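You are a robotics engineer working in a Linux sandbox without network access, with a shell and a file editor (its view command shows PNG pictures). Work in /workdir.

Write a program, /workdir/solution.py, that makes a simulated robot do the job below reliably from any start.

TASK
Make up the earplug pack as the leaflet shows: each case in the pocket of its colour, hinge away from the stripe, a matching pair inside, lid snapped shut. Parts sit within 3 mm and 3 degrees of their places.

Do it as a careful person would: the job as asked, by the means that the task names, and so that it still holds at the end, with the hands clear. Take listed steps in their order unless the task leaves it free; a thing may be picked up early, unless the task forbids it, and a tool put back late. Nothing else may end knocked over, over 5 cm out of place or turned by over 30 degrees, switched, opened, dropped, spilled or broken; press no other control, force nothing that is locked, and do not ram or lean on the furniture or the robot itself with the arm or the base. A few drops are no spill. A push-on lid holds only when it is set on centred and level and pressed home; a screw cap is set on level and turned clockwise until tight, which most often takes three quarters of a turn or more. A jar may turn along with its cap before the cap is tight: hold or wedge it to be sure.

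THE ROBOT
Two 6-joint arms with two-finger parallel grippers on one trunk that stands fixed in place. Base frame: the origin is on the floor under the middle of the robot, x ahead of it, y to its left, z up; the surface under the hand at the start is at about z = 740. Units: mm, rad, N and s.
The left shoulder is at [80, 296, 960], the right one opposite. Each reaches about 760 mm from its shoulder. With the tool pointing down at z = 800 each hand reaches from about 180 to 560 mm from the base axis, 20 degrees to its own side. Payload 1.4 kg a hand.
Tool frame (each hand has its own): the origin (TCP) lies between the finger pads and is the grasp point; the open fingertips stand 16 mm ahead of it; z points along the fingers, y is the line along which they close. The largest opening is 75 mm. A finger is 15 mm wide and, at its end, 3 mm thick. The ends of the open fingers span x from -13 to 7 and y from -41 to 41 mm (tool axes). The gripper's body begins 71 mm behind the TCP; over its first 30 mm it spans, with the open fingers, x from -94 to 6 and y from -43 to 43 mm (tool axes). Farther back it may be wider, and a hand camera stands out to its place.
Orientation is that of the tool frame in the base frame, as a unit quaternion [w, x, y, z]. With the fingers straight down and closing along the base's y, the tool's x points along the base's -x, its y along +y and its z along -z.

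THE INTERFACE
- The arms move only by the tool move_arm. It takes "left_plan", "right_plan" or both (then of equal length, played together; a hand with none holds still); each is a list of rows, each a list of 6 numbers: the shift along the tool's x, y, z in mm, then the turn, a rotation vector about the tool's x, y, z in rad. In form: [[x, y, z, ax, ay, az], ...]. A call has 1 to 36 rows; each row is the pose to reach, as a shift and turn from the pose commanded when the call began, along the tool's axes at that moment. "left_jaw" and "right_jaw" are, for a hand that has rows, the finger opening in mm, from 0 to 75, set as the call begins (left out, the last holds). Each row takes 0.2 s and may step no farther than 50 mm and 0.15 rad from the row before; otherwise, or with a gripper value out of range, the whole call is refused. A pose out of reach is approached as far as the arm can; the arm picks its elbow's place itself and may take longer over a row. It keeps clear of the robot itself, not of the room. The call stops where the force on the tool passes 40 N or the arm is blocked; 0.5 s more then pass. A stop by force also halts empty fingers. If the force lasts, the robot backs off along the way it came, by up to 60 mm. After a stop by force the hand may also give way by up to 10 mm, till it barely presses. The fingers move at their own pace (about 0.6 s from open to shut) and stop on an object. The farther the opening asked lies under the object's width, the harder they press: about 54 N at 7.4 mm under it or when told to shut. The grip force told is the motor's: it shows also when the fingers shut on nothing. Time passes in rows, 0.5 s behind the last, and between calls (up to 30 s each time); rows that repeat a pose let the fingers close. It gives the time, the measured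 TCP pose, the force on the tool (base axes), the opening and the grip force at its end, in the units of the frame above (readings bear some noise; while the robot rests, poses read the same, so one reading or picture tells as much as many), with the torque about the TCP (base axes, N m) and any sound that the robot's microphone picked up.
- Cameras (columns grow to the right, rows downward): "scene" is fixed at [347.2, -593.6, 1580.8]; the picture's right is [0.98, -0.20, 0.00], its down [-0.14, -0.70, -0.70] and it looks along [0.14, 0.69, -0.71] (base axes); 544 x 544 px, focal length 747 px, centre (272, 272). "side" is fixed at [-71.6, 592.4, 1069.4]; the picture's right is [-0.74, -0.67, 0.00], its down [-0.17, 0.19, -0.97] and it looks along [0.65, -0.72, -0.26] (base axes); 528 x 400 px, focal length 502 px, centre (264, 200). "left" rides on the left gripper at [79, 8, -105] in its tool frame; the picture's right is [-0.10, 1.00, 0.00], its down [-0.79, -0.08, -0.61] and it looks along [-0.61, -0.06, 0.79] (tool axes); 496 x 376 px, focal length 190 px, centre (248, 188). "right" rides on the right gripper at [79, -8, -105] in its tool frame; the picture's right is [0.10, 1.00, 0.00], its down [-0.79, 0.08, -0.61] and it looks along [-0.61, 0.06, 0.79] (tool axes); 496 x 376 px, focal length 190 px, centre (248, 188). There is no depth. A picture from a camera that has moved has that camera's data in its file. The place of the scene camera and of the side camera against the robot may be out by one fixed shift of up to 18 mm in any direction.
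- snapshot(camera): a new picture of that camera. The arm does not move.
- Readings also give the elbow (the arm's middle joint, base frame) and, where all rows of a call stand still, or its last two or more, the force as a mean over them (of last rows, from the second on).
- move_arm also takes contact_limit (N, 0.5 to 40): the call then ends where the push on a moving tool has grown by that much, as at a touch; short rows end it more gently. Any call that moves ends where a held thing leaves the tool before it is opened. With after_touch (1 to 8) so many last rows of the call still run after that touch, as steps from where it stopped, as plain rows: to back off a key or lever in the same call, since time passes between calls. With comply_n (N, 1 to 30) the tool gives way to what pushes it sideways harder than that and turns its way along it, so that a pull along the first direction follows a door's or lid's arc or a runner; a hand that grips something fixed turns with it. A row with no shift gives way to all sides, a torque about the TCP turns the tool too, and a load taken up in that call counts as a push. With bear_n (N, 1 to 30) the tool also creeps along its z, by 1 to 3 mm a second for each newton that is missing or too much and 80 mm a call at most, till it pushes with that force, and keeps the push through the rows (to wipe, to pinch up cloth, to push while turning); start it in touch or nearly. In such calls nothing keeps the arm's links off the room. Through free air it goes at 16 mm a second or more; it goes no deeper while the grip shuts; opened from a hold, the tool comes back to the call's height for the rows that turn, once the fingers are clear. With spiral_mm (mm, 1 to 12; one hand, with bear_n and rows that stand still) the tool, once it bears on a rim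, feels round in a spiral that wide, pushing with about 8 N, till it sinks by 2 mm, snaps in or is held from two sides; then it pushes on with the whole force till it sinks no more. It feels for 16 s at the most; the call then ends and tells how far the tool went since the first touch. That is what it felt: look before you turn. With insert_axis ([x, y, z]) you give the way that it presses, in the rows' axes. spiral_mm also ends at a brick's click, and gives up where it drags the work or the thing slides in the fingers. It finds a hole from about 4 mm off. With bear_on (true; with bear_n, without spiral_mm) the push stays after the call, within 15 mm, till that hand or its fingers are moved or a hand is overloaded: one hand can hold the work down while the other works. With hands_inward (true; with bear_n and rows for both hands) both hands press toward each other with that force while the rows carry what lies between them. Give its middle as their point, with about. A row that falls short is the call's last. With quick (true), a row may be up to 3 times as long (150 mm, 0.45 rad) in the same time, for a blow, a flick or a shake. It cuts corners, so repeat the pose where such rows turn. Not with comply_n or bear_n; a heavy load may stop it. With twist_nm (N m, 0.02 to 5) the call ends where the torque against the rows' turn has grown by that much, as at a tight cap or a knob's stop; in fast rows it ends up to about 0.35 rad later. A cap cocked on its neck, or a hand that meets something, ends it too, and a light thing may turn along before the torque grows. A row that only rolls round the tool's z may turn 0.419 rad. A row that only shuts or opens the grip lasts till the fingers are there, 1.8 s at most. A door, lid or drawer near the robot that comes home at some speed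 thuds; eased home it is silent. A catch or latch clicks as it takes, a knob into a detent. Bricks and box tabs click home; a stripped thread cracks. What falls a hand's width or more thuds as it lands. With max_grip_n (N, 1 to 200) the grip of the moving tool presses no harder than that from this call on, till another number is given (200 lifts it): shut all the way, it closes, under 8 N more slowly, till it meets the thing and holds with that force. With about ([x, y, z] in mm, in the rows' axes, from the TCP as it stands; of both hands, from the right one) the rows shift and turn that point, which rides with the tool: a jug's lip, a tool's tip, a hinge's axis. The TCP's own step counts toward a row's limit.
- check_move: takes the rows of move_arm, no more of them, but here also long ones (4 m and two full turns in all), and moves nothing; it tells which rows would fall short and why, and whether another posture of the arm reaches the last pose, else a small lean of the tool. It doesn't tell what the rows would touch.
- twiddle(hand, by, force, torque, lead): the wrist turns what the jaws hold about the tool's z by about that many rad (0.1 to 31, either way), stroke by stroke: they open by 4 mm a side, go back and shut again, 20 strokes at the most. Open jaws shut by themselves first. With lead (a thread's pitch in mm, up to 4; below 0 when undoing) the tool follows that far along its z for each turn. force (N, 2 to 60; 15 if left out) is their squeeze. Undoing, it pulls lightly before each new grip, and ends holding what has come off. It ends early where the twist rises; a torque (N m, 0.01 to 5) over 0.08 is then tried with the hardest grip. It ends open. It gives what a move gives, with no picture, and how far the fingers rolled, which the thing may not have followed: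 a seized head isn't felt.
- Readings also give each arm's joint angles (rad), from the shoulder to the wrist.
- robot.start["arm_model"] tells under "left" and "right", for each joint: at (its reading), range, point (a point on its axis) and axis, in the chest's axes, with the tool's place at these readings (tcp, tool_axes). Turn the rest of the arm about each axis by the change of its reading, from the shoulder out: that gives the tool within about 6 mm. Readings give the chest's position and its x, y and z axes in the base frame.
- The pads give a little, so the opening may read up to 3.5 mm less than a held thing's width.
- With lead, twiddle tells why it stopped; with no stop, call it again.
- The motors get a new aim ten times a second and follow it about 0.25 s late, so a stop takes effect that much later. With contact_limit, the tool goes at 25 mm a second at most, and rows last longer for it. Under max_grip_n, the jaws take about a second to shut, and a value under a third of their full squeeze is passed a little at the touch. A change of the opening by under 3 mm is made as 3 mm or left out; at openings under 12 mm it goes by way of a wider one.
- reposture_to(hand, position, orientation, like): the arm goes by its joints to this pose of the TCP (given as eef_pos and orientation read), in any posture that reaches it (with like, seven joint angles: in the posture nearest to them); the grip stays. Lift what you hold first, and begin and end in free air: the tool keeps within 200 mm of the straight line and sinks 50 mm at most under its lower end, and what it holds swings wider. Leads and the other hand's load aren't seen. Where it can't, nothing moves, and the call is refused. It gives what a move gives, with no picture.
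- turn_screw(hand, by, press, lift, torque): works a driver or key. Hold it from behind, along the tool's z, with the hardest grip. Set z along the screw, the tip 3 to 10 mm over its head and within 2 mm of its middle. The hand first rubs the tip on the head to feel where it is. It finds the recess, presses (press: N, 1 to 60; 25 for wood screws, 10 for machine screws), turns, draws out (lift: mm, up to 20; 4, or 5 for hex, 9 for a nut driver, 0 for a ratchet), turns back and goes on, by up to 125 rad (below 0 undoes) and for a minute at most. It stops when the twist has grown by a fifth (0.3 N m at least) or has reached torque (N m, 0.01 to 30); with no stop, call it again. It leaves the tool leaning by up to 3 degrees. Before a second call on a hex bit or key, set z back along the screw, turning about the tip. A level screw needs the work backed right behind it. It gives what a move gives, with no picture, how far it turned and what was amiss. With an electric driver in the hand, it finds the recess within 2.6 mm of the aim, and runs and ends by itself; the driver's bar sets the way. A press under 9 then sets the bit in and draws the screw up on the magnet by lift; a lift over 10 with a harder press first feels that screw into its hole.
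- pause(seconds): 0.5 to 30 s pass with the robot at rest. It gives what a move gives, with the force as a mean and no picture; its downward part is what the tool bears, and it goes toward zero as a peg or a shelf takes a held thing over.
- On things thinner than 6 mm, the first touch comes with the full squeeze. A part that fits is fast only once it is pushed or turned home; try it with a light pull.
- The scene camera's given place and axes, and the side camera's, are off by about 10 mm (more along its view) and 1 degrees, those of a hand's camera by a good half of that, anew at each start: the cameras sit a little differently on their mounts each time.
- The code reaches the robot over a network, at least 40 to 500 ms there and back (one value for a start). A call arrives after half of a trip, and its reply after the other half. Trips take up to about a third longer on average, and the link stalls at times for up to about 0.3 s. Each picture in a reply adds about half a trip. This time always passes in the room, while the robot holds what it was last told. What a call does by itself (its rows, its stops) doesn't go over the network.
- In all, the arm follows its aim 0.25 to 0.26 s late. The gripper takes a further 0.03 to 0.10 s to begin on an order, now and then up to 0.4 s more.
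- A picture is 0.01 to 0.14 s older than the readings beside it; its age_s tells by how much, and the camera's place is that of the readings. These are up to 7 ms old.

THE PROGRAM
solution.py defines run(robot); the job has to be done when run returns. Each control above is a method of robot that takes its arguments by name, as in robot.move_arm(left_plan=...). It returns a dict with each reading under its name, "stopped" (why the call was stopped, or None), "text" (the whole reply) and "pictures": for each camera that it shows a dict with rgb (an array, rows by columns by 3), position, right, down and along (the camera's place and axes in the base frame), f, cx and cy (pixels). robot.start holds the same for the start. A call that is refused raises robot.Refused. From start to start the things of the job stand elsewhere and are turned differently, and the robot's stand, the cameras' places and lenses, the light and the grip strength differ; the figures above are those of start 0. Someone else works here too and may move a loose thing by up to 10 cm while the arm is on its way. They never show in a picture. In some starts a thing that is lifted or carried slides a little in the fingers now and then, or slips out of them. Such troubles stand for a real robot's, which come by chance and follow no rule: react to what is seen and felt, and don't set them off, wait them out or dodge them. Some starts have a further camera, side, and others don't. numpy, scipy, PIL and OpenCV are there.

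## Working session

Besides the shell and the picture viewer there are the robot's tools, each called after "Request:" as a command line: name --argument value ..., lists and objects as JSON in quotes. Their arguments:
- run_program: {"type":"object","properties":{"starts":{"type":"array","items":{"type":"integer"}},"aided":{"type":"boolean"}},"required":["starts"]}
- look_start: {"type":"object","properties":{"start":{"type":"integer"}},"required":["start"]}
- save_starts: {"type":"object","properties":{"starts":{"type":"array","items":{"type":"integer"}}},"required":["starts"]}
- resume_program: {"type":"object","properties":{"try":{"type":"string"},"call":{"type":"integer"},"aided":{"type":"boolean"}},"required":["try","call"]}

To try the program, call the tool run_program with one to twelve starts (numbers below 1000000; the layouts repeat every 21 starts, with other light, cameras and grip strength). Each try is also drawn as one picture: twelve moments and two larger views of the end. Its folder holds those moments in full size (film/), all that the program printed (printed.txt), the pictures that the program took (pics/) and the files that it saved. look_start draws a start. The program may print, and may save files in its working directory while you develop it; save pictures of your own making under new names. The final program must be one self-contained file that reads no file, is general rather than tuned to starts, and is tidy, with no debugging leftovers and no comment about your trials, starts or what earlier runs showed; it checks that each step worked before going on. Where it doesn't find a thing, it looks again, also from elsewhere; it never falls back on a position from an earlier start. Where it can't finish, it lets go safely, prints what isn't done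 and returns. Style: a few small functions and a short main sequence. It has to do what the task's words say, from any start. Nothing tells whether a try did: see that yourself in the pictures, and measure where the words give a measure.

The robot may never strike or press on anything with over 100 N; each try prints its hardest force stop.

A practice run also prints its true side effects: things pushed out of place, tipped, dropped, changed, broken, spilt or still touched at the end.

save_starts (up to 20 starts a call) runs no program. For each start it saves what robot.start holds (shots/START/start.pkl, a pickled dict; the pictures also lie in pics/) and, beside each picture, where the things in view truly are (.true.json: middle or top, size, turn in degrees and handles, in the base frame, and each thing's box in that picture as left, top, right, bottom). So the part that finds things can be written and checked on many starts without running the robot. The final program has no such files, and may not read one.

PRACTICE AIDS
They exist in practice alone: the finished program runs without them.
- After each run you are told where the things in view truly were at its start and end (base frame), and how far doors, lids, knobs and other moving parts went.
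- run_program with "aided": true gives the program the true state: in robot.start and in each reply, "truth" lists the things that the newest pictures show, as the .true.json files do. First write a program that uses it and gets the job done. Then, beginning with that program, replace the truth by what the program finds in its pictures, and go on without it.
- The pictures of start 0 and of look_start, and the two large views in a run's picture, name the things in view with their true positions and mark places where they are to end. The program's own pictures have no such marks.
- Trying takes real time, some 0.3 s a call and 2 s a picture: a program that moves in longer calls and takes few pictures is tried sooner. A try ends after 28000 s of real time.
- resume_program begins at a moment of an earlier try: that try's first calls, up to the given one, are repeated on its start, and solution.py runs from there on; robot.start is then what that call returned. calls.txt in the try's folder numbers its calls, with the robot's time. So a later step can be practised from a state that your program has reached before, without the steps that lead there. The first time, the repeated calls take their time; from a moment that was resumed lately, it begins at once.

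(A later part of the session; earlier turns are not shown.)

```bash
cd /workdir && awk '/^PICK left red plug/,/^Traceback/' runs/010_start4/log.txt | cut -c1-165 | head -80
```

```text
PICK left red plug (-5.0,0.0,-2.3|r0.0 p25.0 y-0.0)
 142 l 20r (-75.6,155.5,49.7|r-0.2 p25.0 y-0.8) dq[ 681  602 -183 -615  228  569] miss[ 1 -4  5  0  2 -3] w21.4 F[0 0 0] 
 143 look (-74.8,155.3,50.6|r-0.2 p25.0 y-0.7) jump[ 0.8 -0.2  1. ] sh 0.88 chi 1.3 tray[-0.  -0.5]
       red plug (-71.8,156.0,14.5|r0.0 p0.0 y0.0) d[ 0.1 -0.2  0. ] lid 147 sh 0.94 ov 0.75 TRUE [-72. 156.  15.] t0 y0
 144 l 8r (-79.0,156.7,11.9|r-0.1 p24.7 y-0.1) dq[   5   77   48 -119   10   16] miss[  1   2 -10   5   6   2] w21.4 F[-1  2  1] 
 145 look (-78.8,156.9,12.2|r-0.1 p24.7 y-0.1) jump[0.2 0.2 0.3] sh 0.78 chi 1.2 tray[ 0.  -0.5]
       red plug (-71.2,155.9,14.5|r0.0 p0.0 y0.9) d[ 0.5 -0.1 -0. ] lid 147 sh 0.97 ov 0.56 TRUE [-72. 156.  15.] t0 y0
 146 l 6r (-77.4,156.9,12.2|r-0.4 p25.0 y0.7) dq[ 0  0  0 -7  3 10] miss[ 2  0 -1 -2  0 -3] w21.4 F[-2  0 -1] 
 147 look (-77.2,156.2,12.6|r-0.4 p25.1 y0.6) jump[ 0.2 -0.8  0.4] sh 0.80 chi 1.2 tray[ 0.1 -0.5]
       red plug (-71.4,156.0,14.5|r0.0 p-0.0 y-0.8) d[-0.1  0.1  0. ] lid 147 sh 0.93 ov 0.54 TRUE [-72. 156.  15.] t0 y0
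 148 l 6r (-76.8,155.9,12.8|r-0.5 p25.1 y0.7) dq[0 0 0 0 0 0] miss[ 0  0  1  0  0 -1] w10.5 F[-2  2  0] 
PUT left red plug (-6.1,0.0,0.7|r0.0 p-25.1 y-0.0)
 149 l 8r (-76.3,155.1,52.6|r-0.5 p25.2 y0.6) dq[ -1 -81 -43 124   0  -1] miss[-1  3  6 -7  0  0] w10.5 F[0 0 0] 
 150 l 11r (28.5,90.5,49.6|r0.0 p24.9 y-0.2) dq[   0  507 -893  390    1  -16] miss[  2   9 -18   8   2   2] w10.5 F[-6  4 -1] 
 151 look (27.5,91.0,48.7|r0.1 p24.8 y-0.2) jump[-1.   0.5 -1. ] sh 0.94 chi 0.8 tray[ 0.1 -0.5]
       red plug (33.3,91.0,50.8|r0.1 p0.2 y-0.2) d[0.  0.  0.3] lid 147 sh 0.22 ov 0.37 TRUE [33. 91. 51.] t1 y0
 152 l 8r (28.9,87.7,16.8|r-0.1 p24.9 y-0.2) dq[  2  48  35 -87   1   1] miss[-2 -2  2 -2  1 -3] w10.5 F[-7  4 -1] 
 153 look (28.4,87.7,16.2|r0.0 p24.8 y-0.2) jump[-0.5  0.1 -0.5] sh 0.94 chi 1.3 tray[ 0.2 -0.5]
       red plug (34.2,87.7,18.6|r0.0 p0.3 y-0.3) d[0.  0.  0.5] lid 147 sh 0.61 ov 0.13 TRUE [34. 88. 18.] t1 y0
 154 l 6r (30.1,88.2,8.8|r0.1 p25.7 y-0.1) dq[  0   0  33 -43   7   0] miss[-1 -2  3  1 -3  0] w10.5 F[-7  6  0] 
 155 look (30.6,88.3,9.4|r0.0 p25.7 y-0.0) jump[0.4 0.  0.6] sh 0.93 chi 0.4 tray[ 0.2 -0.5]
       red plug (36.4,88.3,11.4|r0.0 p-0.7 y-0.0) d[0. 0. 0.] lid 147 sh 0.00 ov 0.32 TRUE [36. 88. 12.] t1 y0
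 156 l 3r (30.6,88.3,9.4|r0.0 p25.7 y-0.0) dq[0 0 0 0 0 0] miss[0 0 0 0 0 0] w14.4 F[-5  4  0] 
 157 look (30.5,87.6,9.5|r0.0 p25.8 y-0.0) jump[-0.1 -0.6  0.1] sh 0.92 chi 1.1 tray[ 0.2 -0.4]
 158 l 9r (30.5,87.8,47.0|r0.2 p25.4 y0.0) dq[ -1 -50 -69 118   0  -1] miss[  0 -13  13  -8   0  -1] w14.4 F[ 4 -2  0] 
 159 look (30.2,87.7,46.5|r0.3 p25.3 y-0.0) jump[-0.3 -0.1 -0.4] sh 0.95 chi 0.9 tray[ 0.1 -0.2]
       red plug (33.9,87.8,9.0|r-0.1 p-0.9 y-0.9) d[-1.7 -0.8 -1.6] lid 147 sh 0.45 ov 0.19 TRUE [37. 89. 12.] t0 y1
PARK left
 160 l 21r (-195.6,399.5,181.8|r0.1 p10.5 y2.8) dq[ -688 -1099  1072   234  -242  -591] miss[-4  7  4 -3 -1 -1] w14.4 F[-2  1  1] 
PICK right red plug (-5.0,0.0,-2.3|r0.0 p25.0 y-0.0)
 161 r 16r (-76.8,-106.6,48.4|r0.1 p24.9 y-1.6) dq[ 452  412   90 -728  165  447] miss[-2 -6  1  3  0 -5] w21.4 F[0 0 0] 
 162 look (-75.8,-106.6,48.6|r0.1 p24.9 y-1.7) jump[ 0.9 -0.1  0.2] sh 0.84 chi 1.9 tray[ 0.1 -0.1]
       red plug (-71.7,-108.0,14.5|r0.0 p0.0 y0.0) d[0.1 0.  0. ] lid 147 sh 1.00 ov 0.74 TRUE [ -72. -108.   15.] t0 y0
 163 r 8r (-78.5,-107.7,11.1|r-0.1 p24.6 y0.3) dq[  -3   83   51 -139  -11  -32] miss[-1 -5 -1 -1  3  3] w21.4 F[ 0 -1 -1] 
 164 look (-77.9,-106.7,11.6|r0.0 p24.6 y0.4) jump[0.6 1.  0.5] sh 0.75 chi 1.6 tray[0.1 0.1]
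       red plug (-71.3,-108.0,14.5|r0.0 p-0.0 y-0.1) d[ 0.4  0.  -0. ] lid 147 sh 1.00 ov 0.64 TRUE [ -72. -108.   15.] t0 y0
 165 r 6r (-76.6,-107.2,11.9|r-0.4 p25.0 y0.4) dq[ 0  0  0 -5 10  0] miss[-2  0  0 -1  1  0] w21.4 F[-1 -1  1] 
 166 look (-76.4,-108.0,11.9|r-0.4 p25.0 y0.2) jump[ 0.2 -0.8  0. ] sh 0.76 chi 1.7 tray[0.  0.1]
       red plug (-71.6,-108.0,14.5|r0.0 p-0.0 y1.2) d[-0.3  0.  -0. ] lid 147 sh 0.96 ov 0.63 TRUE [ -72. -108.   15.] t0 y0
 167 r 6r (-76.4,-108.0,11.9|r-0.4 p25.0 y0.2) dq[0 0 0 0 0 0] miss[0 0 0 0 0 0] w18.7 F[ 0  0 -1] 
PUT right red plug (-5.4,0.0,-0.3|r0.0 p-25.0 y-0.0)
 168 r 8r (-75.1,-109.6,45.2|r-0.3 p25.4 y0.2) dq[ -1 -95 -45 140   0  -1] miss[  5  -9 -12  28   2   4] w0.8 F[1 1 0] {'stopped': 'stopped in row 4 (right hand): th
TROUBLE in put the right arm stopped: stopped in row 4 (right hand): the held thing left the tool; the commanded pose is now the measured one
Traceback (most recent call last):
```

```bash
cd /workdir && awk '/^CHECKPOINT/{p=1} p' runs/010_start5/log.txt | grep -E "PICK|PUT|plug \(|w1[3-7]\." | grep -v -E "^PUT" | sed -E 's/dq\[[^]]*\]//; s/lid 147//; s/d\[[^]]*\]//' | awk '/PICK/{print; next} /TRUE \[ *-7/{next} /w1[3-7]/{if(!/3r/)next} {print}' | cut -c1-130 | tail -52
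```

```text
       yellow plug (37.3,33.7,18.1|r-0.2 p-0.5 y-0.6)   sh 0.35 ov 0.23 TRUE [36. 34. 19.] t0 y-1
       yellow plug (33.7,35.3,13.8|r-0.1 p-0.0 y-0.2)   sh 0.25 ov 0.22 TRUE [33. 36. 15.] t0 y0
       yellow plug (36.6,33.9,17.3|r-0.2 p-0.4 y-0.6)   sh 0.35 ov 0.25 TRUE [36. 34. 18.] t0 y-1
 192 l 3r (25.4,33.4,14.5|r-0.4 p25.5 y-0.5)  miss[ 0  0  0  3  1 -2] w14.6 F[0 0 0] 
       yellow plug (35.6,34.3,10.4|r0.0 p0.4 y-0.7)   sh 0.22 ov 0.16 TRUE [37. 28. 12.] t45 y9
PICK right yellow plug (-5.0,0.0,-2.3|r0.0 p35.0 y-0.0)
       yellow plug (35.0,20.8,54.2|r-0.1 p0.1 y-0.2)   sh 0.95 ov 0.43 TRUE [34. 21. 55.] t2 y0
       yellow plug (36.6,22.0,21.6|r0.3 p-0.7 y0.0)   sh 0.73 ov 0.41 TRUE [36. 22. 22.] t2 y0
       yellow plug (38.0,22.3,20.6|r0.4 p-1.1 y-0.3)   sh 0.41 ov 0.38 TRUE [37. 22. 21.] t2 y0
       yellow plug (38.2,22.3,20.5|r0.6 p-1.4 y-0.2)   sh 0.55 ov 0.34 TRUE [37. 22. 21.] t2 y0
       yellow plug (38.3,22.4,20.5|r0.6 p-1.5 y-0.3)   sh 0.68 ov 0.35 TRUE [37. 22. 21.] t2 y0
       yellow plug (38.3,22.5,20.4|r0.7 p-1.5 y-0.2)   sh 0.64 ov 0.36 TRUE [37. 23. 21.] t2 y0
       yellow plug (38.4,22.9,20.5|r0.9 p-1.8 y-0.3)   sh 0.36 ov 0.34 TRUE [37. 23. 21.] t2 y0
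 220 r 3r (32.9,22.0,17.6|r0.9 p37.5 y-0.3)  miss[ 0  0  0 -2 -4  0] w14.4 F[-3 -3  0] 
       yellow plug (32.7,19.1,10.3|r0.1 p-0.2 y-0.5)   sh 0.57 ov 0.39 TRUE [36. 20. 12.] t45 y0
 224 r 23r (-155.9,-373.3,181.2|r0.2 p10.4 y3.2)  miss[ 1  9 -1 -1  5  5] w14.4 F[1 0 1] 
PICK left green plug (-5.0,0.0,-2.3|r0.0 p25.0 y-0.0)
       green plug (37.5,-21.0,56.3|r-0.2 p-0.4 y0.2)   sh 0.53 ov 0.16 TRUE [ 37. -21.  57.] t0 y0
       green plug (36.5,-20.6,20.7|r-0.0 p-0.1 y-0.3)   sh 0.58 ov 0.10 TRUE [ 36. -20.  21.] t0 y0
       green plug (37.3,-21.1,18.2|r-0.2 p-0.4 y-0.3)   sh 0.58 ov 0.07 TRUE [ 37. -21.  18.] t0 y0
       green plug (36.4,-20.6,17.7|r-0.1 p-0.2 y-0.3)   sh 0.58 ov 0.07 TRUE [ 36. -20.  18.] t0 y0
       green plug (36.9,-20.9,17.2|r-0.2 p-0.3 y-0.3)   sh 0.58 ov 0.07 TRUE [ 36. -21.  17.] t0 y0
 241 l 3r (31.6,-21.0,15.2|r-0.2 p25.3 y-0.3)  miss[0 0 0 1 0 0] w14.6 F[-4  2  0] 
       green plug (38.6,-21.7,11.4|r-0.1 p0.8 y1.2)   sh 0.58 ov 0.06 TRUE [ 37. -21.  12.] t0 y3
PICK right green plug (-5.0,0.0,-2.3|r0.0 p25.0 y-0.0)
       green plug (34.4,-31.3,52.1|r0.2 p0.3 y0.0)   sh 0.44 ov 0.25 TRUE [ 33. -31.  53.] t3 y0
       green plug (36.8,-33.2,18.2|r-0.1 p-0.3 y0.1)   sh 0.56 ov 0.14 TRUE [ 36. -33.  18.] t2 y0
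       green plug (36.9,-33.1,18.2|r-0.1 p-0.4 y0.1)   sh 0.56 ov 0.15 TRUE [ 36. -33.  18.] t2 y0
       green plug (37.2,-33.2,18.2|r-0.0 p-0.4 y-0.3)   sh 0.56 ov 0.14 TRUE [ 36. -33.  18.] t2 y-1
       green plug (37.3,-33.3,18.1|r0.1 p-0.6 y-0.6)   sh 0.56 ov 0.14 TRUE [ 36. -33.  18.] t2 y-1
       green plug (35.5,-34.5,17.4|r-0.1 p-0.3 y-0.5)   sh 0.56 ov 0.13 TRUE [ 34. -34.  18.] t2 y-1
 275 r 3r (23.1,-35.0,14.5|r-0.3 p24.0 y-0.5)  miss[ 0  0  2 -7  0  0] w14.6 F[-6 -3  0] 
       green plug (36.9,-32.8,10.4|r-0.0 p0.1 y0.8)   sh 0.44 ov 0.21 TRUE [ 34. -34.  12.] t0 y-1
PICK left blue plug (-5.0,0.0,-2.3|r0.0 p35.0 y-0.0)
       blue plug (36.2,-74.6,54.3|r-0.2 p-0.2 y0.4)   sh 0.20 ov 0.39 TRUE [ 37. -76.  56.] t13 y0
       blue plug (36.3,-76.1,20.9|r-0.0 p-0.2 y-0.1)   sh 0.08 ov 0.36 TRUE [ 37. -77.  22.] t13 y-1
       blue plug (37.1,-76.9,19.7|r-0.4 p-0.1 y0.1)   sh 0.52 ov 0.31 TRUE [ 37. -78.  19.] t13 y0
       blue plug (36.7,-76.9,17.6|r-0.5 p-0.2 y0.0)   sh 0.67 ov 0.32 TRUE [ 37. -78.  17.] t13 y0
       blue plug (36.1,-76.3,16.7|r-0.4 p-0.1 y0.1)   sh 0.32 ov 0.26 TRUE [ 37. -77.  16.] t13 y0
 298 l 3r (33.2,-76.6,13.1|r-0.5 p35.9 y0.0)  miss[0 0 0 1 1 0] w15.2 F[-4  5  0] 
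       blue plug (32.6,-72.2,9.5|r-0.2 p-0.1 y2.3)   sh 0.41 ov 0.46 TRUE [ 37. -80.  12.] t45 y2
 302 l 23r (-149.1,327.4,180.6|r-0.0 p10.1 y-6.1)  miss[ 3 12 -8 -2  1  4] w15.2 F[-2 -1 -2] 
PICK right blue plug (-5.0,0.0,-2.3|r0.0 p25.0 y-0.0)
       blue plug (33.1,-88.0,51.6|r-0.0 p0.2 y-0.2)   sh 0.05 ov 0.25 TRUE [ 32. -88.  52.] t1 y0
       blue plug (36.1,-86.5,19.9|r0.1 p-0.1 y0.0)   sh 0.11 ov 0.22 TRUE [ 35. -87.  20.] t1 y0
       blue plug (37.4,-86.4,19.7|r0.3 p-0.7 y-0.1)   sh 0.00 ov 0.21 TRUE [ 37. -86.  20.] t1 y0
       blue plug (37.4,-86.4,19.8|r0.3 p-0.8 y-0.1)   sh 0.11 ov 0.22 TRUE [ 37. -86.  20.] t1 y0
       blue plug (37.4,-86.3,19.9|r0.5 p-1.2 y-0.1)   sh 0.22 ov 0.22 TRUE [ 37. -86.  20.] t2 y0
       blue plug (37.4,-86.3,19.8|r0.6 p-1.5 y-0.1)   sh 0.05 ov 0.26 TRUE [ 37. -86.  20.] t2 y0
       blue plug (37.4,-86.4,19.9|r0.7 p-1.8 y-0.0)   sh 0.16 ov 0.27 TRUE [ 37. -86.  20.] t2 y0
 335 r 3r (26.6,-86.5,16.8|r0.5 p26.6 y-0.0)  miss[ 0  1  0 -3 -3  0] w14.4 F[2 1 0] 
       blue plug (38.7,-89.6,12.2|r0.0 p0.4 y4.8)   sh 0.34 ov 0.27 TRUE [ 37. -91.  12.] t90 y264
```

```bash
cd /workdir && ls && cat build.sh && wc -l p*.py hooks.py
```

```text
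__pycache__
base0.py
base1.py
build.sh
cams.pkl
dev.py
e1.py
e2.py
e3.py
e4.py
e5.py
hooks.py
kin.py
lead.py
mont.py
p1_geom.py
p2_shapes.py
p3_view.py
p4_find.py
p5_arm.py
p6_task.py
pics
runs
shots
show.py
solution.py
start0
t1.py
t2.py
t3.py
t4.py
t5.py
t6.py
t7.py
t8.py
t9.py
v
v1.py
#!/bin/sh
# ./build.sh [final] : concatenates the parts into solution.py
cd /workdir
cat p1_geom.py p2_shapes.py p3_view.py p4_find.py p5_arm.py p6_task.py > solution.py
[ "$1" = final ] || cat $1 hooks.py >> solution.py
python -m py_compile solution.py
   58 p1_geom.py
  104 p2_shapes.py
  199 p3_view.py
  168 p4_find.py
  182 p5_arm.py
  152 p6_task.py
   79 hooks.py
  942 total
```

```bash
cd /workdir && cat p1_geom.py p2_shapes.py p3_view.py
```

```text
"""Makes up the earplug pack: cases into their pockets, a pair of plugs into each, lids shut."""
from copy import copy
from dataclasses import dataclass, field, replace
from itertools import product

import cv2
import numpy as np
from scipy.spatial.transform import Rotation

cv2.setNumThreads(1)

# ---------------------------------------------------------------- poses (4 x 4 matrices, mm)


def turn(vector):
    return Rotation.from_rotvec(vector).as_matrix()


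def turn_vector(matrix):
    return Rotation.from_matrix(matrix[:3, :3]).as_rotvec()


def pose(position=(0, 0, 0), axes=np.eye(3)):
    result = np.eye(4)
    result[:3, :3], result[:3, 3] = axes, position
    return result


def step_pose(step):
    """The pose that a shift and a rotation vector lead to."""
    return pose(step[:3], turn(step[3:6]))


def flat_pose(x, y, z, yaw=0.0):
    return pose((x, y, z), turn([0, 0, yaw]))


def inverse(frame):
    return pose(-frame[:3, :3].T @ frame[:3, 3], frame[:3, :3].T)


def apply(frame, points):
    return np.asarray(points, float) @ frame[:3, :3].T + frame[:3, 3]


def shifted(frame, shift):
    return pose(frame[:3, 3] + shift, frame[:3, :3])


def yaw_of(frame):
    """The heading of a frame, judged by its y axis."""
    return np.arctan2(-frame[0, 1], frame[1, 1])


def hand_axes(lean, yaw=0.0, roll=0.0):
    """Fingers down and closing along y, leant outward, rolled about x and turned about z."""
    return turn([0, 0, yaw]) @ turn([roll, 0, 0]) @ turn([0, -lean, 0]) @ np.diag([-1.0, 1, -1])



# ---------------------------------------------------------------- shapes
# The board's frame has its origin in the middle of the board's top, with x towards the leaflet.
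# A case has its origin under its middle and its hinge at +x; a plug has its tip at +x.

BOARD_HEIGHT, TABLE = 751.0, -11.0
BOARD_HALF = np.array([109.3, 278.9])
TRAY_X, TRAY_HALF, TRAY_TOP = 30.0, np.array([33.25, 114.2]), 7.8
POCKET_X, POCKET_YS, POCKET_FLOOR = 35.0, (82.5, 27.5, -27.5, -82.5), 3.5
STRIPE_X = 5.9
STANDS = np.array([(-72.0, side * (60.0 + 48 * k)) for side in (1, -1) for k in range(4)])
STAND_TOP, PLUG_ON_STAND, PLUG_RADIUS = 10.9, 14.5, 5.7
CASE_HALF, CASE_HEIGHT, CASE_FLOOR, LID_DEPTH = 17.5, 10.3, 1.4, 5.7
HINGE = np.array([17.9, 0, CASE_HEIGHT])
LID_OPEN = np.radians(146.8)


def oblong(half_x, half_y, z, pieces=(1, 1)):
    """The corners of a level rectangle, clockwise from above, with its sides cut into pieces."""
    ends = np.array([(-half_x, -half_y, z), (-half_x, half_y, z), (half_x, half_y, z), (half_x, -half_y, z)])
    return np.vstack([np.linspace(ends[k - 1], ends[k], pieces[(k + 1) % 2], endpoint=False) for k in range(4)])


def rounded_square(half, radius, z):
    angles = np.radians([90 * quarter + 30 * k for quarter in range(4) for k in range(4)])
    centres = (half - radius) * np.repeat([(1, 1), (-1, 1), (-1, -1), (1, -1)], 4, axis=0)
    return np.column_stack([centres + radius * np.column_stack([np.cos(angles), np.sin(angles)]), np.full(16, z)])


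def fixture_shape():
    """The board, tray, stripes and plug stands: corners, edges, what lies inside those, stands."""
    loops = [(oblong(*BOARD_HALF, 0, (14, 6)) - [0.4, 0, 0], "wood"),
             (oblong(*TRAY_HALF, TRAY_TOP, (6, 2)) + [TRAY_X, 0, 0], "white")]
    loops += [(oblong(4.97, 16.95, TRAY_TOP + 0.1) + [STRIPE_X, y, 0], "paint") for y in POCKET_YS]
    corners, edges, inside = [], [], []
    for loop, material in loops:
        numbers = len(corners) + np.arange(len(loop))
        edges += zip(numbers, np.roll(numbers, -1))
        inside += [material] * len(loop)
        corners += list(loop)
    stands = len(corners) + np.arange(8 * len(STANDS)).reshape(-1, 8)
    for x, y in STANDS:
        corners += list(np.vstack([oblong(6.8, 9.3, z) for z in (0, STAND_TOP)]) + [x - 2.6, y, 0])
    return np.array(corners), np.array(edges), np.array(inside), stands


FIXTURE, FIXTURE_EDGES, FIXTURE_INSIDE, STAND_PARTS = fixture_shape()
TRAY_PART = np.unique(FIXTURE_EDGES[FIXTURE_INSIDE != "wood"])

# The coloured core of a case (its rims are nearly clear), then the lines where its light floors end.
CASE_BODY = np.vstack([rounded_square(16.9, 6.4, 1.5), rounded_square(15.6, 4.6, 11.3),
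                       [(-17.5, -11, 10.25), (-17.5, 11, 10.25), (16.2, 9, 2), (16.2, -9, 2)]])
CASE_LID = np.vstack([rounded_square(17.1, 6.6, CASE_HEIGHT), rounded_square(17.1, 7.2, CASE_HEIGHT + 4.8),
                      [(-15.85, 9, CASE_HEIGHT + 5.5), (-15.85, -9, CASE_HEIGHT + 5.5)]])
CASE_LINES = np.array([(32, 33), (34, 35), (68, 69)])
PLUG = np.array([(x, radius * np.cos(angle), radius * np.sin(angle)) for angle in np.arange(16) * np.pi / 8
                 for x, radius in ((-12.1, 4.4), (-10.5, 5.9), (-3.5, 5.6), (2.1, 5.3), (9.2, 4.3), (10.9, 2.9))])

# A finger's outline in the tool's frame: down its outer edge, over the tip and up its far edge.
FINGER = np.array([(6, 15.8, -32), (6, 11.6, -22), (6, 7.4, -12), (6, 5.3, -1), (6, 4.0, 6), (6, 2.8, 13), (6, 1.95, 16),
                   (6, 0, 16), (-5.2, 0, 16), (-10.8, 0, 10), (-17.1, 0, 3), (-22.5, 0, -5), (-37.5, 0, -28)]) + [0, 0.4, 0]
FINGER_ROOT = np.array([(6, 0, -12), (6, 7.8, -12), (-27, 0, -12), (6, 27, -55), (6, 0, -55), (-60, 0, -55)])
PALM = np.array([(x, y, z) for x in (-94, 6) for y in (-65, 65) for z in (-50, -75)])
FINGERTIP = np.array([6.0, 0, 16])


def both_fingers(corners, opening):
    finger = corners + [0, opening / 2, 0]
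    return finger * [1, -1, 1], finger[::-1]


@dataclass(eq=False)
class Thing:
    """A case or a plug, and its pose on the board."""
    kind: str
    colour: str
    pose: np.ndarray
    lid: float = LID_OPEN

    def __str__(self):
        return f"{self.colour} {self.kind}"

    def parts(self):
        return [np.arange(96)] if self.kind == "plug" else [np.arange(32), np.arange(36, 68)]

    def corners(self, lid_change=0.0):
        if self.kind == "plug":
            return PLUG
        return np.vstack([CASE_BODY, (CASE_LID - HINGE) @ turn([0, self.lid + lid_change, 0]).T + HINGE])


@dataclass
class Scene:
    """What is known of the board: its things, its pockets' colours, and how its tray has shifted."""
    things: list = field(default_factory=list)
    pocket_ys: dict = field(default_factory=dict)
    tray: np.ndarray = field(default_factory=pose)

    def pocket(self, colour):
        return self.tray @ flat_pose(POCKET_X, self.pocket_ys[colour], POCKET_FLOOR)

    def find(self, kind, colour):
        return [thing for thing in self.things if (thing.kind, thing.colour) == (kind, colour)]

# ---------------------------------------------------------------- pictures and outline fitting

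COLOURS = ("red", "yellow", "green", "blue")
TINTS = {"red": (3.0, 1.5), "yellow": (-1.5, -3.0), "green": (-3.5, -2.0), "blue": (-1.5, 2.5)}


def ramp(value, low, high):
    return np.clip((value - low) / (high - low), 0, 1)


class View:
    """A picture, its camera's pose, and how much each pixel looks like each material."""

    def __init__(self, picture):
        self.rgb = picture["rgb"].astype(np.float32)
        self.focal = picture["f"]
        self.centre = np.array([picture["cx"], picture["cy"]]) - 0.5
        axes = np.column_stack([picture[name] for name in ("right", "down", "along")])
        self.camera = pose(picture["position"], Rotation.from_matrix(axes).as_matrix())
        self.hidden = np.zeros(self.rgb.shape[:2], np.uint8)
        soft = cv2.GaussianBlur(self.rgb, (0, 0), 0.7) + 3
        warm, cold = np.log(soft[..., 0] / soft[..., 1]), np.log(soft[..., 2] / soft[..., 1])
        light = soft.max(axis=2)
        lit = ramp(light, 10, 18)
        self.looks = {
            "red": ramp(warm, 0.6, 0.9) * ramp(cold, -1.3, -1.0) * lit,
            "yellow": ramp(cold, -0.8, -1.15) * ramp(warm, -0.1, 0.1) * ramp(warm, 0.85, 0.65) * lit,
            "green": ramp(warm, -0.1, -0.45) * ramp(cold, 0.0, -0.2) * lit,
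            "blue": ramp(cold, -0.05, 0.25) * ramp(warm, 0.1, -0.1) * lit,
            "wood": ramp(warm - cold, 0.42, 0.6) * ramp(warm, 0.0, 0.12) * ramp(warm, 0.7, 0.55)
            * ramp(cold, -1.1, -0.85) * ramp(light, 20, 45),
            "white": ramp(np.hypot(warm - 0.1, cold + 0.15), 0.36, 0.22) * ramp(light, 35, 80),
            "dark": ramp(light, 85, 50),
            "light": 2.5 * np.log(light),
        }
        self.looks["paint"] = np.max([self.looks[colour] for colour in COLOURS], axis=0)
        for colour, (by_warm, by_cold) in TINTS.items():
            self.looks[colour + " tint"] = by_warm * warm + by_cold * cold

    def project(self, points):
        """Pixels of points given in the camera's frame."""
        return self.centre + self.focal * points[..., :2] / np.maximum(points[..., 2:], 5.0)

    def pixels(self, points):
        return self.project(apply(inverse(self.camera), points))

    def on_plane(self, pixels, height):
        """Where the rays of these pixels meet a level plane."""
        rays = np.insert((np.asarray(pixels) - self.centre) / self.focal, 2, 1.0, axis=-1)
        rays = rays @ self.camera[:3, :3].T
        return self.camera[:3, 3] + rays * (height - self.camera[2, 3]) / np.minimum(rays[..., 2:], -1e-3)

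    def shows(self, pixels):
        return sample(1 - self.hidden, pixels, cv2.INTER_NEAREST) > 0

    def cover(self, mask, points, margin):
        """Marks the outline of a convex body (camera frame) in a mask."""
        hull = np.round(cv2.convexHull(self.project(points).astype(np.float32))).astype(np.int32)
        cv2.fillConvexPoly(mask, hull, 1)
        if margin:
            cv2.polylines(mask, [hull], True, 1, 2 * margin)


def sample(image, pixels, how=cv2.INTER_LINEAR):
    spots = np.asarray(pixels, np.float32)
    values = cv2.remap(image, spots.reshape(len(spots), -1, 2), None, how)
    return values.reshape(spots.shape[:-1] + image.shape[2:])


def edge_points(view, corners, edges, spacing=3.0):
    """Spreads points over edges (pairs of corner numbers, the inside on their right in the picture).

    Gives each point's edge and its share of the way along it."""
    first, last = corners[edges[:, 0]], corners[edges[:, 1]]
    counts = np.ceil(np.linalg.norm(view.project(last) - view.project(first), axis=1) / spacing)
    counts = np.clip(counts, 1, 40).astype(int)
    which = np.repeat(np.arange(len(edges)), counts)
    rank = np.arange(len(which)) - np.repeat(np.cumsum(counts) - counts, counts)
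    ahead = np.minimum(first[which, 2], last[which, 2]) > 15
    return which[ahead], ((rank + 0.5) / counts[which])[ahead]


def find_edges(view, pixels, normals, inside, reach):
    """Seeks, along each normal, the edge at which the given material ends: its offset and trust."""
    steps = np.arange(-2 * reach - 6, 2 * reach + 7) / 2
    spots = pixels[:, None] + steps[:, None] * normals[:, None]
    along = 0.8 * normals[:, None, ::-1] * [1, -1]
    colour = sum(sample(view.rgb, spots + k * along) for k in (-1, 0, 1)) / 3
    look = np.zeros(spots.shape[:2])
    for name in set(inside):
        look[inside == name] = sample(view.looks[name], spots[inside == name])
    count = len(steps) - 12

    def at(values, *shifts):
        return sum(values[:, 6 + k:6 + k + count] for k in shifts) / len(shifts)

    within, beyond = at(colour, -3, -4), at(colour, 3, 4)
    change = at(colour, 1, 2) - at(colour, -1, -2)
    strength = np.linalg.norm(change / (within + beyond + 24), axis=2)
    darker = ramp(within.sum(axis=2) / (beyond.sum(axis=2) + 1), 1.3, 1.9) * np.isin(inside, ("wood", "white"))[:, None]
    ends = at(look, -3, -4, -5) - at(look, 3, 4, 5) * (1 - darker)
    seen = view.shows(spots)
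    score = ends * np.sqrt(ramp(strength, 0.03, 0.5)) * (at(seen * 1.0, -4, 0, 4) == 1)
    best = np.argmax(score * (1 - 0.4 * (steps[6:-6] / reach) ** 2), axis=1)
    rows = np.arange(len(pixels))[:, None]
    near = colour[rows, best[:, None] + np.arange(2, 11)]
    span = near[:, -2:].mean(axis=1) - near[:, :2].mean(axis=1)
    slope = np.maximum(np.einsum("nkc,nc->nk", np.diff(near, axis=1), span), 0) ** 2 + 1e-9
    fine = slope @ (np.arange(8) - 3.5) / slope.sum(axis=1) / 2
    return steps[6:-6][best] + fine, ramp(score[rows[:, 0], best], 0.12, 0.5)


class Outline:
    """Points on the edges that a model shows in a view."""

    def __init__(self, view, corners, edges, inside, keep=None):
        which, share = edge_points(view, corners, edges)
        self.view, self.edges, self.share, self.inside = view, edges[which], share[:, None], inside[which]
        self.pixels = self.place(corners)
        ends = view.project(corners[self.edges])
        way = ends[:, 1] - ends[:, 0]
        self.normals = way[:, ::-1] * [1, -1] / (np.linalg.norm(way, axis=1, keepdims=True) + 1e-9)
        if len(which):
            good = view.shows(self.pixels) & (keep(self.pixels, which) if keep else True)
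            for name in ("edges", "share", "inside", "pixels", "normals"):
                setattr(self, name, getattr(self, name)[good])

    def place(self, corners):
        return self.view.project(corners[self.edges[:, 0]] * (1 - self.share) + corners[self.edges[:, 1]] * self.share)

    def best_shift(self, reach):
        """The shift in the picture that best brings the outline onto its materials' borders."""
        steps = np.arange(-reach, reach + 1, 2.0)
        shifts = np.stack(np.meshgrid(steps, steps), axis=-1).reshape(-1, 2)
        score = np.zeros(len(shifts))
        for name in set(self.inside) - {"light"}:
            chosen = np.flatnonzero(self.inside == name)[::2]
            spots, out = self.pixels[chosen] + shifts[:, None], 2.5 * self.normals[chosen]
            look = self.view.looks[name.split()[0]]
            gain = (sample(look, spots - out) - sample(look, spots + out)) * self.view.shows(spots + out)
            score += gain.sum(axis=1) * (2 if name == "paint" else 1)
        return shifts[np.argmax(score * (1 - 0.1 * (shifts ** 2).sum(axis=1) / reach ** 2))]


def fit(models, spread, reaches, search=0):
    """Fits numbers to the outlines seen. A model is (view, corners(numbers), outline(corners)).

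    The numbers start at zero and are held there by their spread. Gives them, the share of the
    outline that was found, and their remaining covariance."""
    spread = np.asarray(spread, float)
    numbers, share, information = np.zeros(len(spread)), 0.0, np.diag(spread ** -2.0)
    for reach in ([None] if search else []) + list(reaches):
        slopes, gaps, trusts, worths = [], [], [], []
        for view, corners, outline_of in models:
            outline = outline_of(corners(numbers))
            if len(outline.pixels) < 4:
                continue
            if reach is None:
                gap, trust = outline.normals @ outline.best_shift(search), np.ones(len(outline.pixels))
            else:
                gap, trust = find_edges(view, outline.pixels, outline.normals, outline.inside, reach)
            moved = [outline.place(corners(numbers + nudge)) - outline.pixels for nudge in np.diag(spread * 0.01)]
            slopes.append(np.einsum("knc,nc->nk", moved, outline.normals) / (spread * 0.01))
            gaps.append(gap), trusts.append(trust)
            worths.append(np.where(outline.inside == "light", 6.0 if (reach or 9) < 5 else 0.0, 1.0))
        if not gaps:
            return numbers, 0.0, np.diag(spread ** 2)
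        slope, gap, trust = np.vstack(slopes), np.concatenate(gaps), np.concatenate(trusts)
        change, scale = np.zeros(len(spread)), max(0.4, (reach or 20) / 4)
        for widen in (4, 2, 1, 1):
            miss = gap - slope @ change
            weight = trust * np.concatenate(worths) / (1 + (miss / (widen * scale)) ** 2) ** 2 / (2 * scale) ** 2
            information = slope.T * weight @ slope + np.diag(spread ** -2.0)
            change = np.linalg.solve(information, slope.T * weight @ gap - numbers / spread ** 2)
        numbers = numbers + change
        share = float(np.mean((trust > 0.3) & (np.abs(gap - slope @ change) < 1.0)))
    return numbers, share, np.linalg.inv(information)


def hull_edges(view, corners, numbers):
    hull = numbers[cv2.convexHull(view.project(corners[numbers]).astype(np.float32), returnPoints=False)[:, 0]]
    return np.column_stack([hull, np.roll(hull, -1)])


def body_outline(view, corners, parts, material, lines=()):
    """The outline of a body made of convex parts (lists of corner numbers), and its light borders."""
    hulls = [hull_edges(view, corners, part) for part in parts]
    owner = np.concatenate([np.full(len(hull), k) for k, hull in enumerate(hulls)] + [np.full(len(lines), -1)])

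    def outermost(pixels, which):
        good = np.ones(len(pixels), bool)
        for k, part in enumerate(parts if len(parts) > 1 else []):
            mask = np.zeros_like(view.hidden)
            view.cover(mask, corners[part], 2)
            good &= np.isin(owner[which], (k, -1)) | (sample(mask, pixels, cv2.INTER_NEAREST) == 0)
        return good

    return Outline(view, corners, np.vstack(hulls + list(lines)), np.where(owner < 0, "light", material), outermost)
```

```bash
cd /workdir && cat p4_find.py
```

```text
# ---------------------------------------------------------------- finding things in a picture

GOOD_MATCH = 0.35


def hide_hand(view, mount, opening):
    to_camera = inverse(mount)
    for part in both_fingers(FINGER[2:-1], opening) + both_fingers(FINGER_ROOT, opening) + (PALM,):
        view.cover(view.hidden, apply(to_camera, part), 1)


def with_things_hidden(view, things):
    result = copy(view)
    result.hidden = view.hidden.copy()
    for thing in things:
        corners = apply(inverse(view.camera) @ thing.pose, thing.corners())
        for part in thing.parts() if corners[:, 2].min() > 20 else []:
            view.cover(result.hidden, corners[part], 1)
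    return result


def fit_mount(mount, shots):
    """Corrects the camera's pose on the hand by the fingers, seen in (view, opening) shots."""
    steps = np.column_stack([np.arange(len(FINGER) - 1), np.arange(1, len(FINGER))])
    edges = np.vstack([steps, steps + len(FINGER)])

    def model(view, opening):
        fingers = np.vstack(both_fingers(FINGER, opening))
        return (view, lambda numbers: apply(inverse(mount @ step_pose(numbers)), fingers),
                lambda corners: Outline(view, corners, edges, np.full(len(edges), "dark")))

    numbers, share, _ = fit([model(*shot) for shot in shots], [5, 5, 8, 0.008, 0.008, 0.008], [8, 6, 4, 3, 2], 20)
    return mount @ step_pose(numbers), share


def board_pattern(x, y):
    """How much wood, and how much paint, speaks for the board at these points of its frame."""
    def within(centre_x, centre_y, half):
        return (np.abs(x - centre_x) < half[0]) & (np.abs(y - centre_y) < half[1])

    wood = 2.0 * within(0, 0, BOARD_HALF) - within(0, 0, BOARD_HALF + 30) - 4.0 * within(TRAY_X, 0, TRAY_HALF)
    paint = sum(6.0 * within(STRIPE_X, pocket_y, (9, 20)) for pocket_y in POCKET_YS)
    return wood, paint


def rough_board_pose(view):
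    """Where the board lies in the frame that the view's camera is given in."""
    cell = 5.0
    xs, ys = np.arange(0, 1000, cell), np.arange(-750, 750, cell)
    points = np.stack(np.meshgrid(xs, ys, [BOARD_HEIGHT], indexing="ij"), axis=-1)[:, :, 0]
    pixels = view.pixels(points)
    seen = view.shows(pixels) & (apply(inverse(view.camera), points)[..., 2] > 50)
    maps = [(2 * sample(view.looks["wood"], pixels) - 1) * seen, sample(view.looks["paint"], pixels) * seen]
    x, y = np.meshgrid(np.arange(-54, 55) * cell, np.arange(-70, 71) * cell, indexing="ij")
    found = []
    for yaw in np.radians(np.arange(-30, 31, 3)):
        pattern = board_pattern(x * np.cos(yaw) + y * np.sin(yaw), y * np.cos(yaw) - x * np.sin(yaw))
        score = sum(cv2.matchTemplate(layer, weights.astype(np.float32), cv2.TM_CCORR) for layer, weights in zip(maps, pattern))
        row, column = np.unravel_index(np.argmax(score), score.shape)
        found.append((score.max(), xs[row + 54], ys[column + 70], yaw))
    _, x, y, yaw = max(found)
    return flat_pose(x, y, BOARD_HEIGHT, yaw)


def tray_step(numbers):
    return flat_pose(numbers[0], numbers[1], 0, numbers[2])


def fit_camera(view, tray, root, doubt):
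    """Fits six numbers for the camera (root makes a step of them) and three for the tray's shift."""
    def corners_for(numbers):
        corners = FIXTURE.copy()
        corners[TRAY_PART] = apply(tray @ tray_step(numbers[6:]), corners[TRAY_PART])
        return apply(inverse(view.camera @ step_pose(root @ numbers[:6])), corners)

    def outline_of(corners):
        stands = [hull_edges(view, corners, part)[:, ::-1] for part in STAND_PARTS if corners[part, 2].min() > 20]
        edges = np.vstack([FIXTURE_EDGES] + stands)
        return Outline(view, corners, edges, np.append(FIXTURE_INSIDE, ["wood"] * (len(edges) - len(FIXTURE_EDGES))))

    reaches = [reach for reach in (14, 10, 8, 6) if reach < 2 * doubt] + [5, 3, 2]
    return fit([(view, corners_for, outline_of)], [1] * 6 + [0.3, 0.3, 0.002], reaches, 30 if doubt > 6 else 0)


def overlap(view, thing):
    """The share of a thing's outline that its colour fills, less the share that spills round it."""
    corners = apply(inverse(view.camera) @ thing.pose, thing.corners())
    if corners[:, 2].min() < 20:
        return 0.0
    inner, outer = np.zeros_like(view.hidden), np.zeros_like(view.hidden)
    for part in thing.parts():
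        view.cover(inner, corners[part], 0)
        view.cover(outer, corners[part], 4)
    look, seen = view.looks[thing.colour], view.hidden == 0
    inside, around = (inner > 0) & seen, (outer > inner) & seen
    return float((look[inside].sum() - look[around].sum()) / max(inside.sum(), 30))


def fit_thing(views, thing, spread, search=0):
    """Fits a thing's pose and lid; spread tells how far each may be off. Gives it and its share."""
    def model(view):
        start = inverse(view.camera) @ thing.pose
        x, y, z = inverse(start)[:3, 3]
        from_front = thing.kind == "case" and -x > abs(y) and z > 0.35 * np.hypot(x, y)
        lines = CASE_LINES[:3 if thing.lid > 2 else 2 if thing.lid > 1.2 else 0] if from_front else []
        return (view, lambda numbers: apply(start @ step_pose(numbers), thing.corners(numbers[6])),
                lambda corners: body_outline(view, corners, thing.parts(), thing.colour + " tint", lines))

    reaches = [6, 4, 3, 2] if search else [4, 3, 2]
    numbers, share, _ = fit([model(view) for view in views], np.maximum(spread, 1e-4), reaches, search)
    return replace(thing, pose=thing.pose @ step_pose(numbers), lid=thing.lid + numbers[6]), share


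def rest_height(kind, x, y):
    """The height of the origin of a thing that lies at this place."""
    lift = PLUG_RADIUS if kind == "plug" else 0.0
    to_pocket = max(abs(x - POCKET_X), min(abs(y - pocket_y) for pocket_y in POCKET_YS))
    if kind == "plug" and np.all(np.abs(STANDS - [x, y]) < [10, 8], axis=1).any():
        return PLUG_ON_STAND
    if to_pocket < (14 if kind == "plug" else 2.5):
        return POCKET_FLOOR + (CASE_FLOOR + lift if kind == "plug" else 0)
    if np.all(np.abs([x - TRAY_X, y]) < TRAY_HALF):
        return TRAY_TOP + lift
    return lift + (0.0 if np.all(np.abs([x, y]) < BOARD_HALF) else TABLE)


def fit_lying(view, thing, search=0):
    """Fits a thing that lies level. Gives it and how well it matches the picture."""
    thing, share = fit_thing([view], thing, [6, 6, 0, 0, 0, 0.2, 0.005], search)
    return thing, min(overlap(view, thing), 0.5 + share / 2)


def guesses(view, kind, colour, pixel):
    """Ways in which a thing could lie so that the middle of its colour shows at a pixel."""
    middle = np.array([17.0, 0, 10] if kind == "case" else [-1.0, 0, 0])
    places = [(*STANDS[0],), (POCKET_X, POCKET_YS[0]), (STRIPE_X, 0), (-50, 0), (-200, 0)]
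    for height, yaw in product({rest_height(kind, *place) for place in places}, np.radians(np.arange(0, 360, 20))):
        x, y, _ = view.on_plane(pixel, height + middle[2]) - turn([0, 0, yaw]) @ middle
        if rest_height(kind, x, y) == height:
            yield Thing(kind, colour, flat_pose(x, y, height, yaw))


def spot_things(view, kind, colour):
    """All things of a kind and colour that a view shows, each with how well it matches."""
    mask = (view.looks[colour] > 0.4) & (view.hidden == 0)
    mask = cv2.morphologyEx(mask.astype(np.uint8), cv2.MORPH_CLOSE, np.ones((3, 3)))
    _, _, sizes, middles = cv2.connectedComponentsWithStats(mask)
    smallest, largest = (700, 4000) if kind == "case" else (50, 520)
    found = []
    for size, pixel in zip(sizes[1:, cv2.CC_STAT_AREA], middles[1:]):
        point = view.on_plane(pixel, TRAY_TOP)
        area = size * (apply(inverse(view.camera), point)[2] / view.focal) ** 2
        on_stripe = abs(point[0] - STRIPE_X) < 4 and min(abs(point[1] - y) for y in POCKET_YS) < 6
        if smallest < area < largest and -220 < point[0] < 135 and abs(point[1]) < 380 and not on_stripe:
            ranked = sorted(guesses(view, kind, colour, pixel), key=lambda guess: -overlap(view, guess))
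            fits = [fit_lying(view, guess) for guess in ranked[:4]]
            found += sorted(fits, key=lambda fitted: -fitted[1] - 0.03 * np.cos(yaw_of(fitted[0].pose)))[:1]
    return [(thing, match) for thing, match in found if match > GOOD_MATCH]


def stripe_colour(view, pocket_y):
    """The colour of a pocket's stripe, or None where the view doesn't show it."""
    pixels = view.pixels([(STRIPE_X, pocket_y + shift, TRAY_TOP) for shift in np.linspace(-12, 12, 9)])
    shares = {colour: np.mean(sample(view.looks[colour], pixels) * view.shows(pixels)) for colour in COLOURS}
    best = max(shares, key=shares.get)
    return best if shares[best] > 0.3 else None
```

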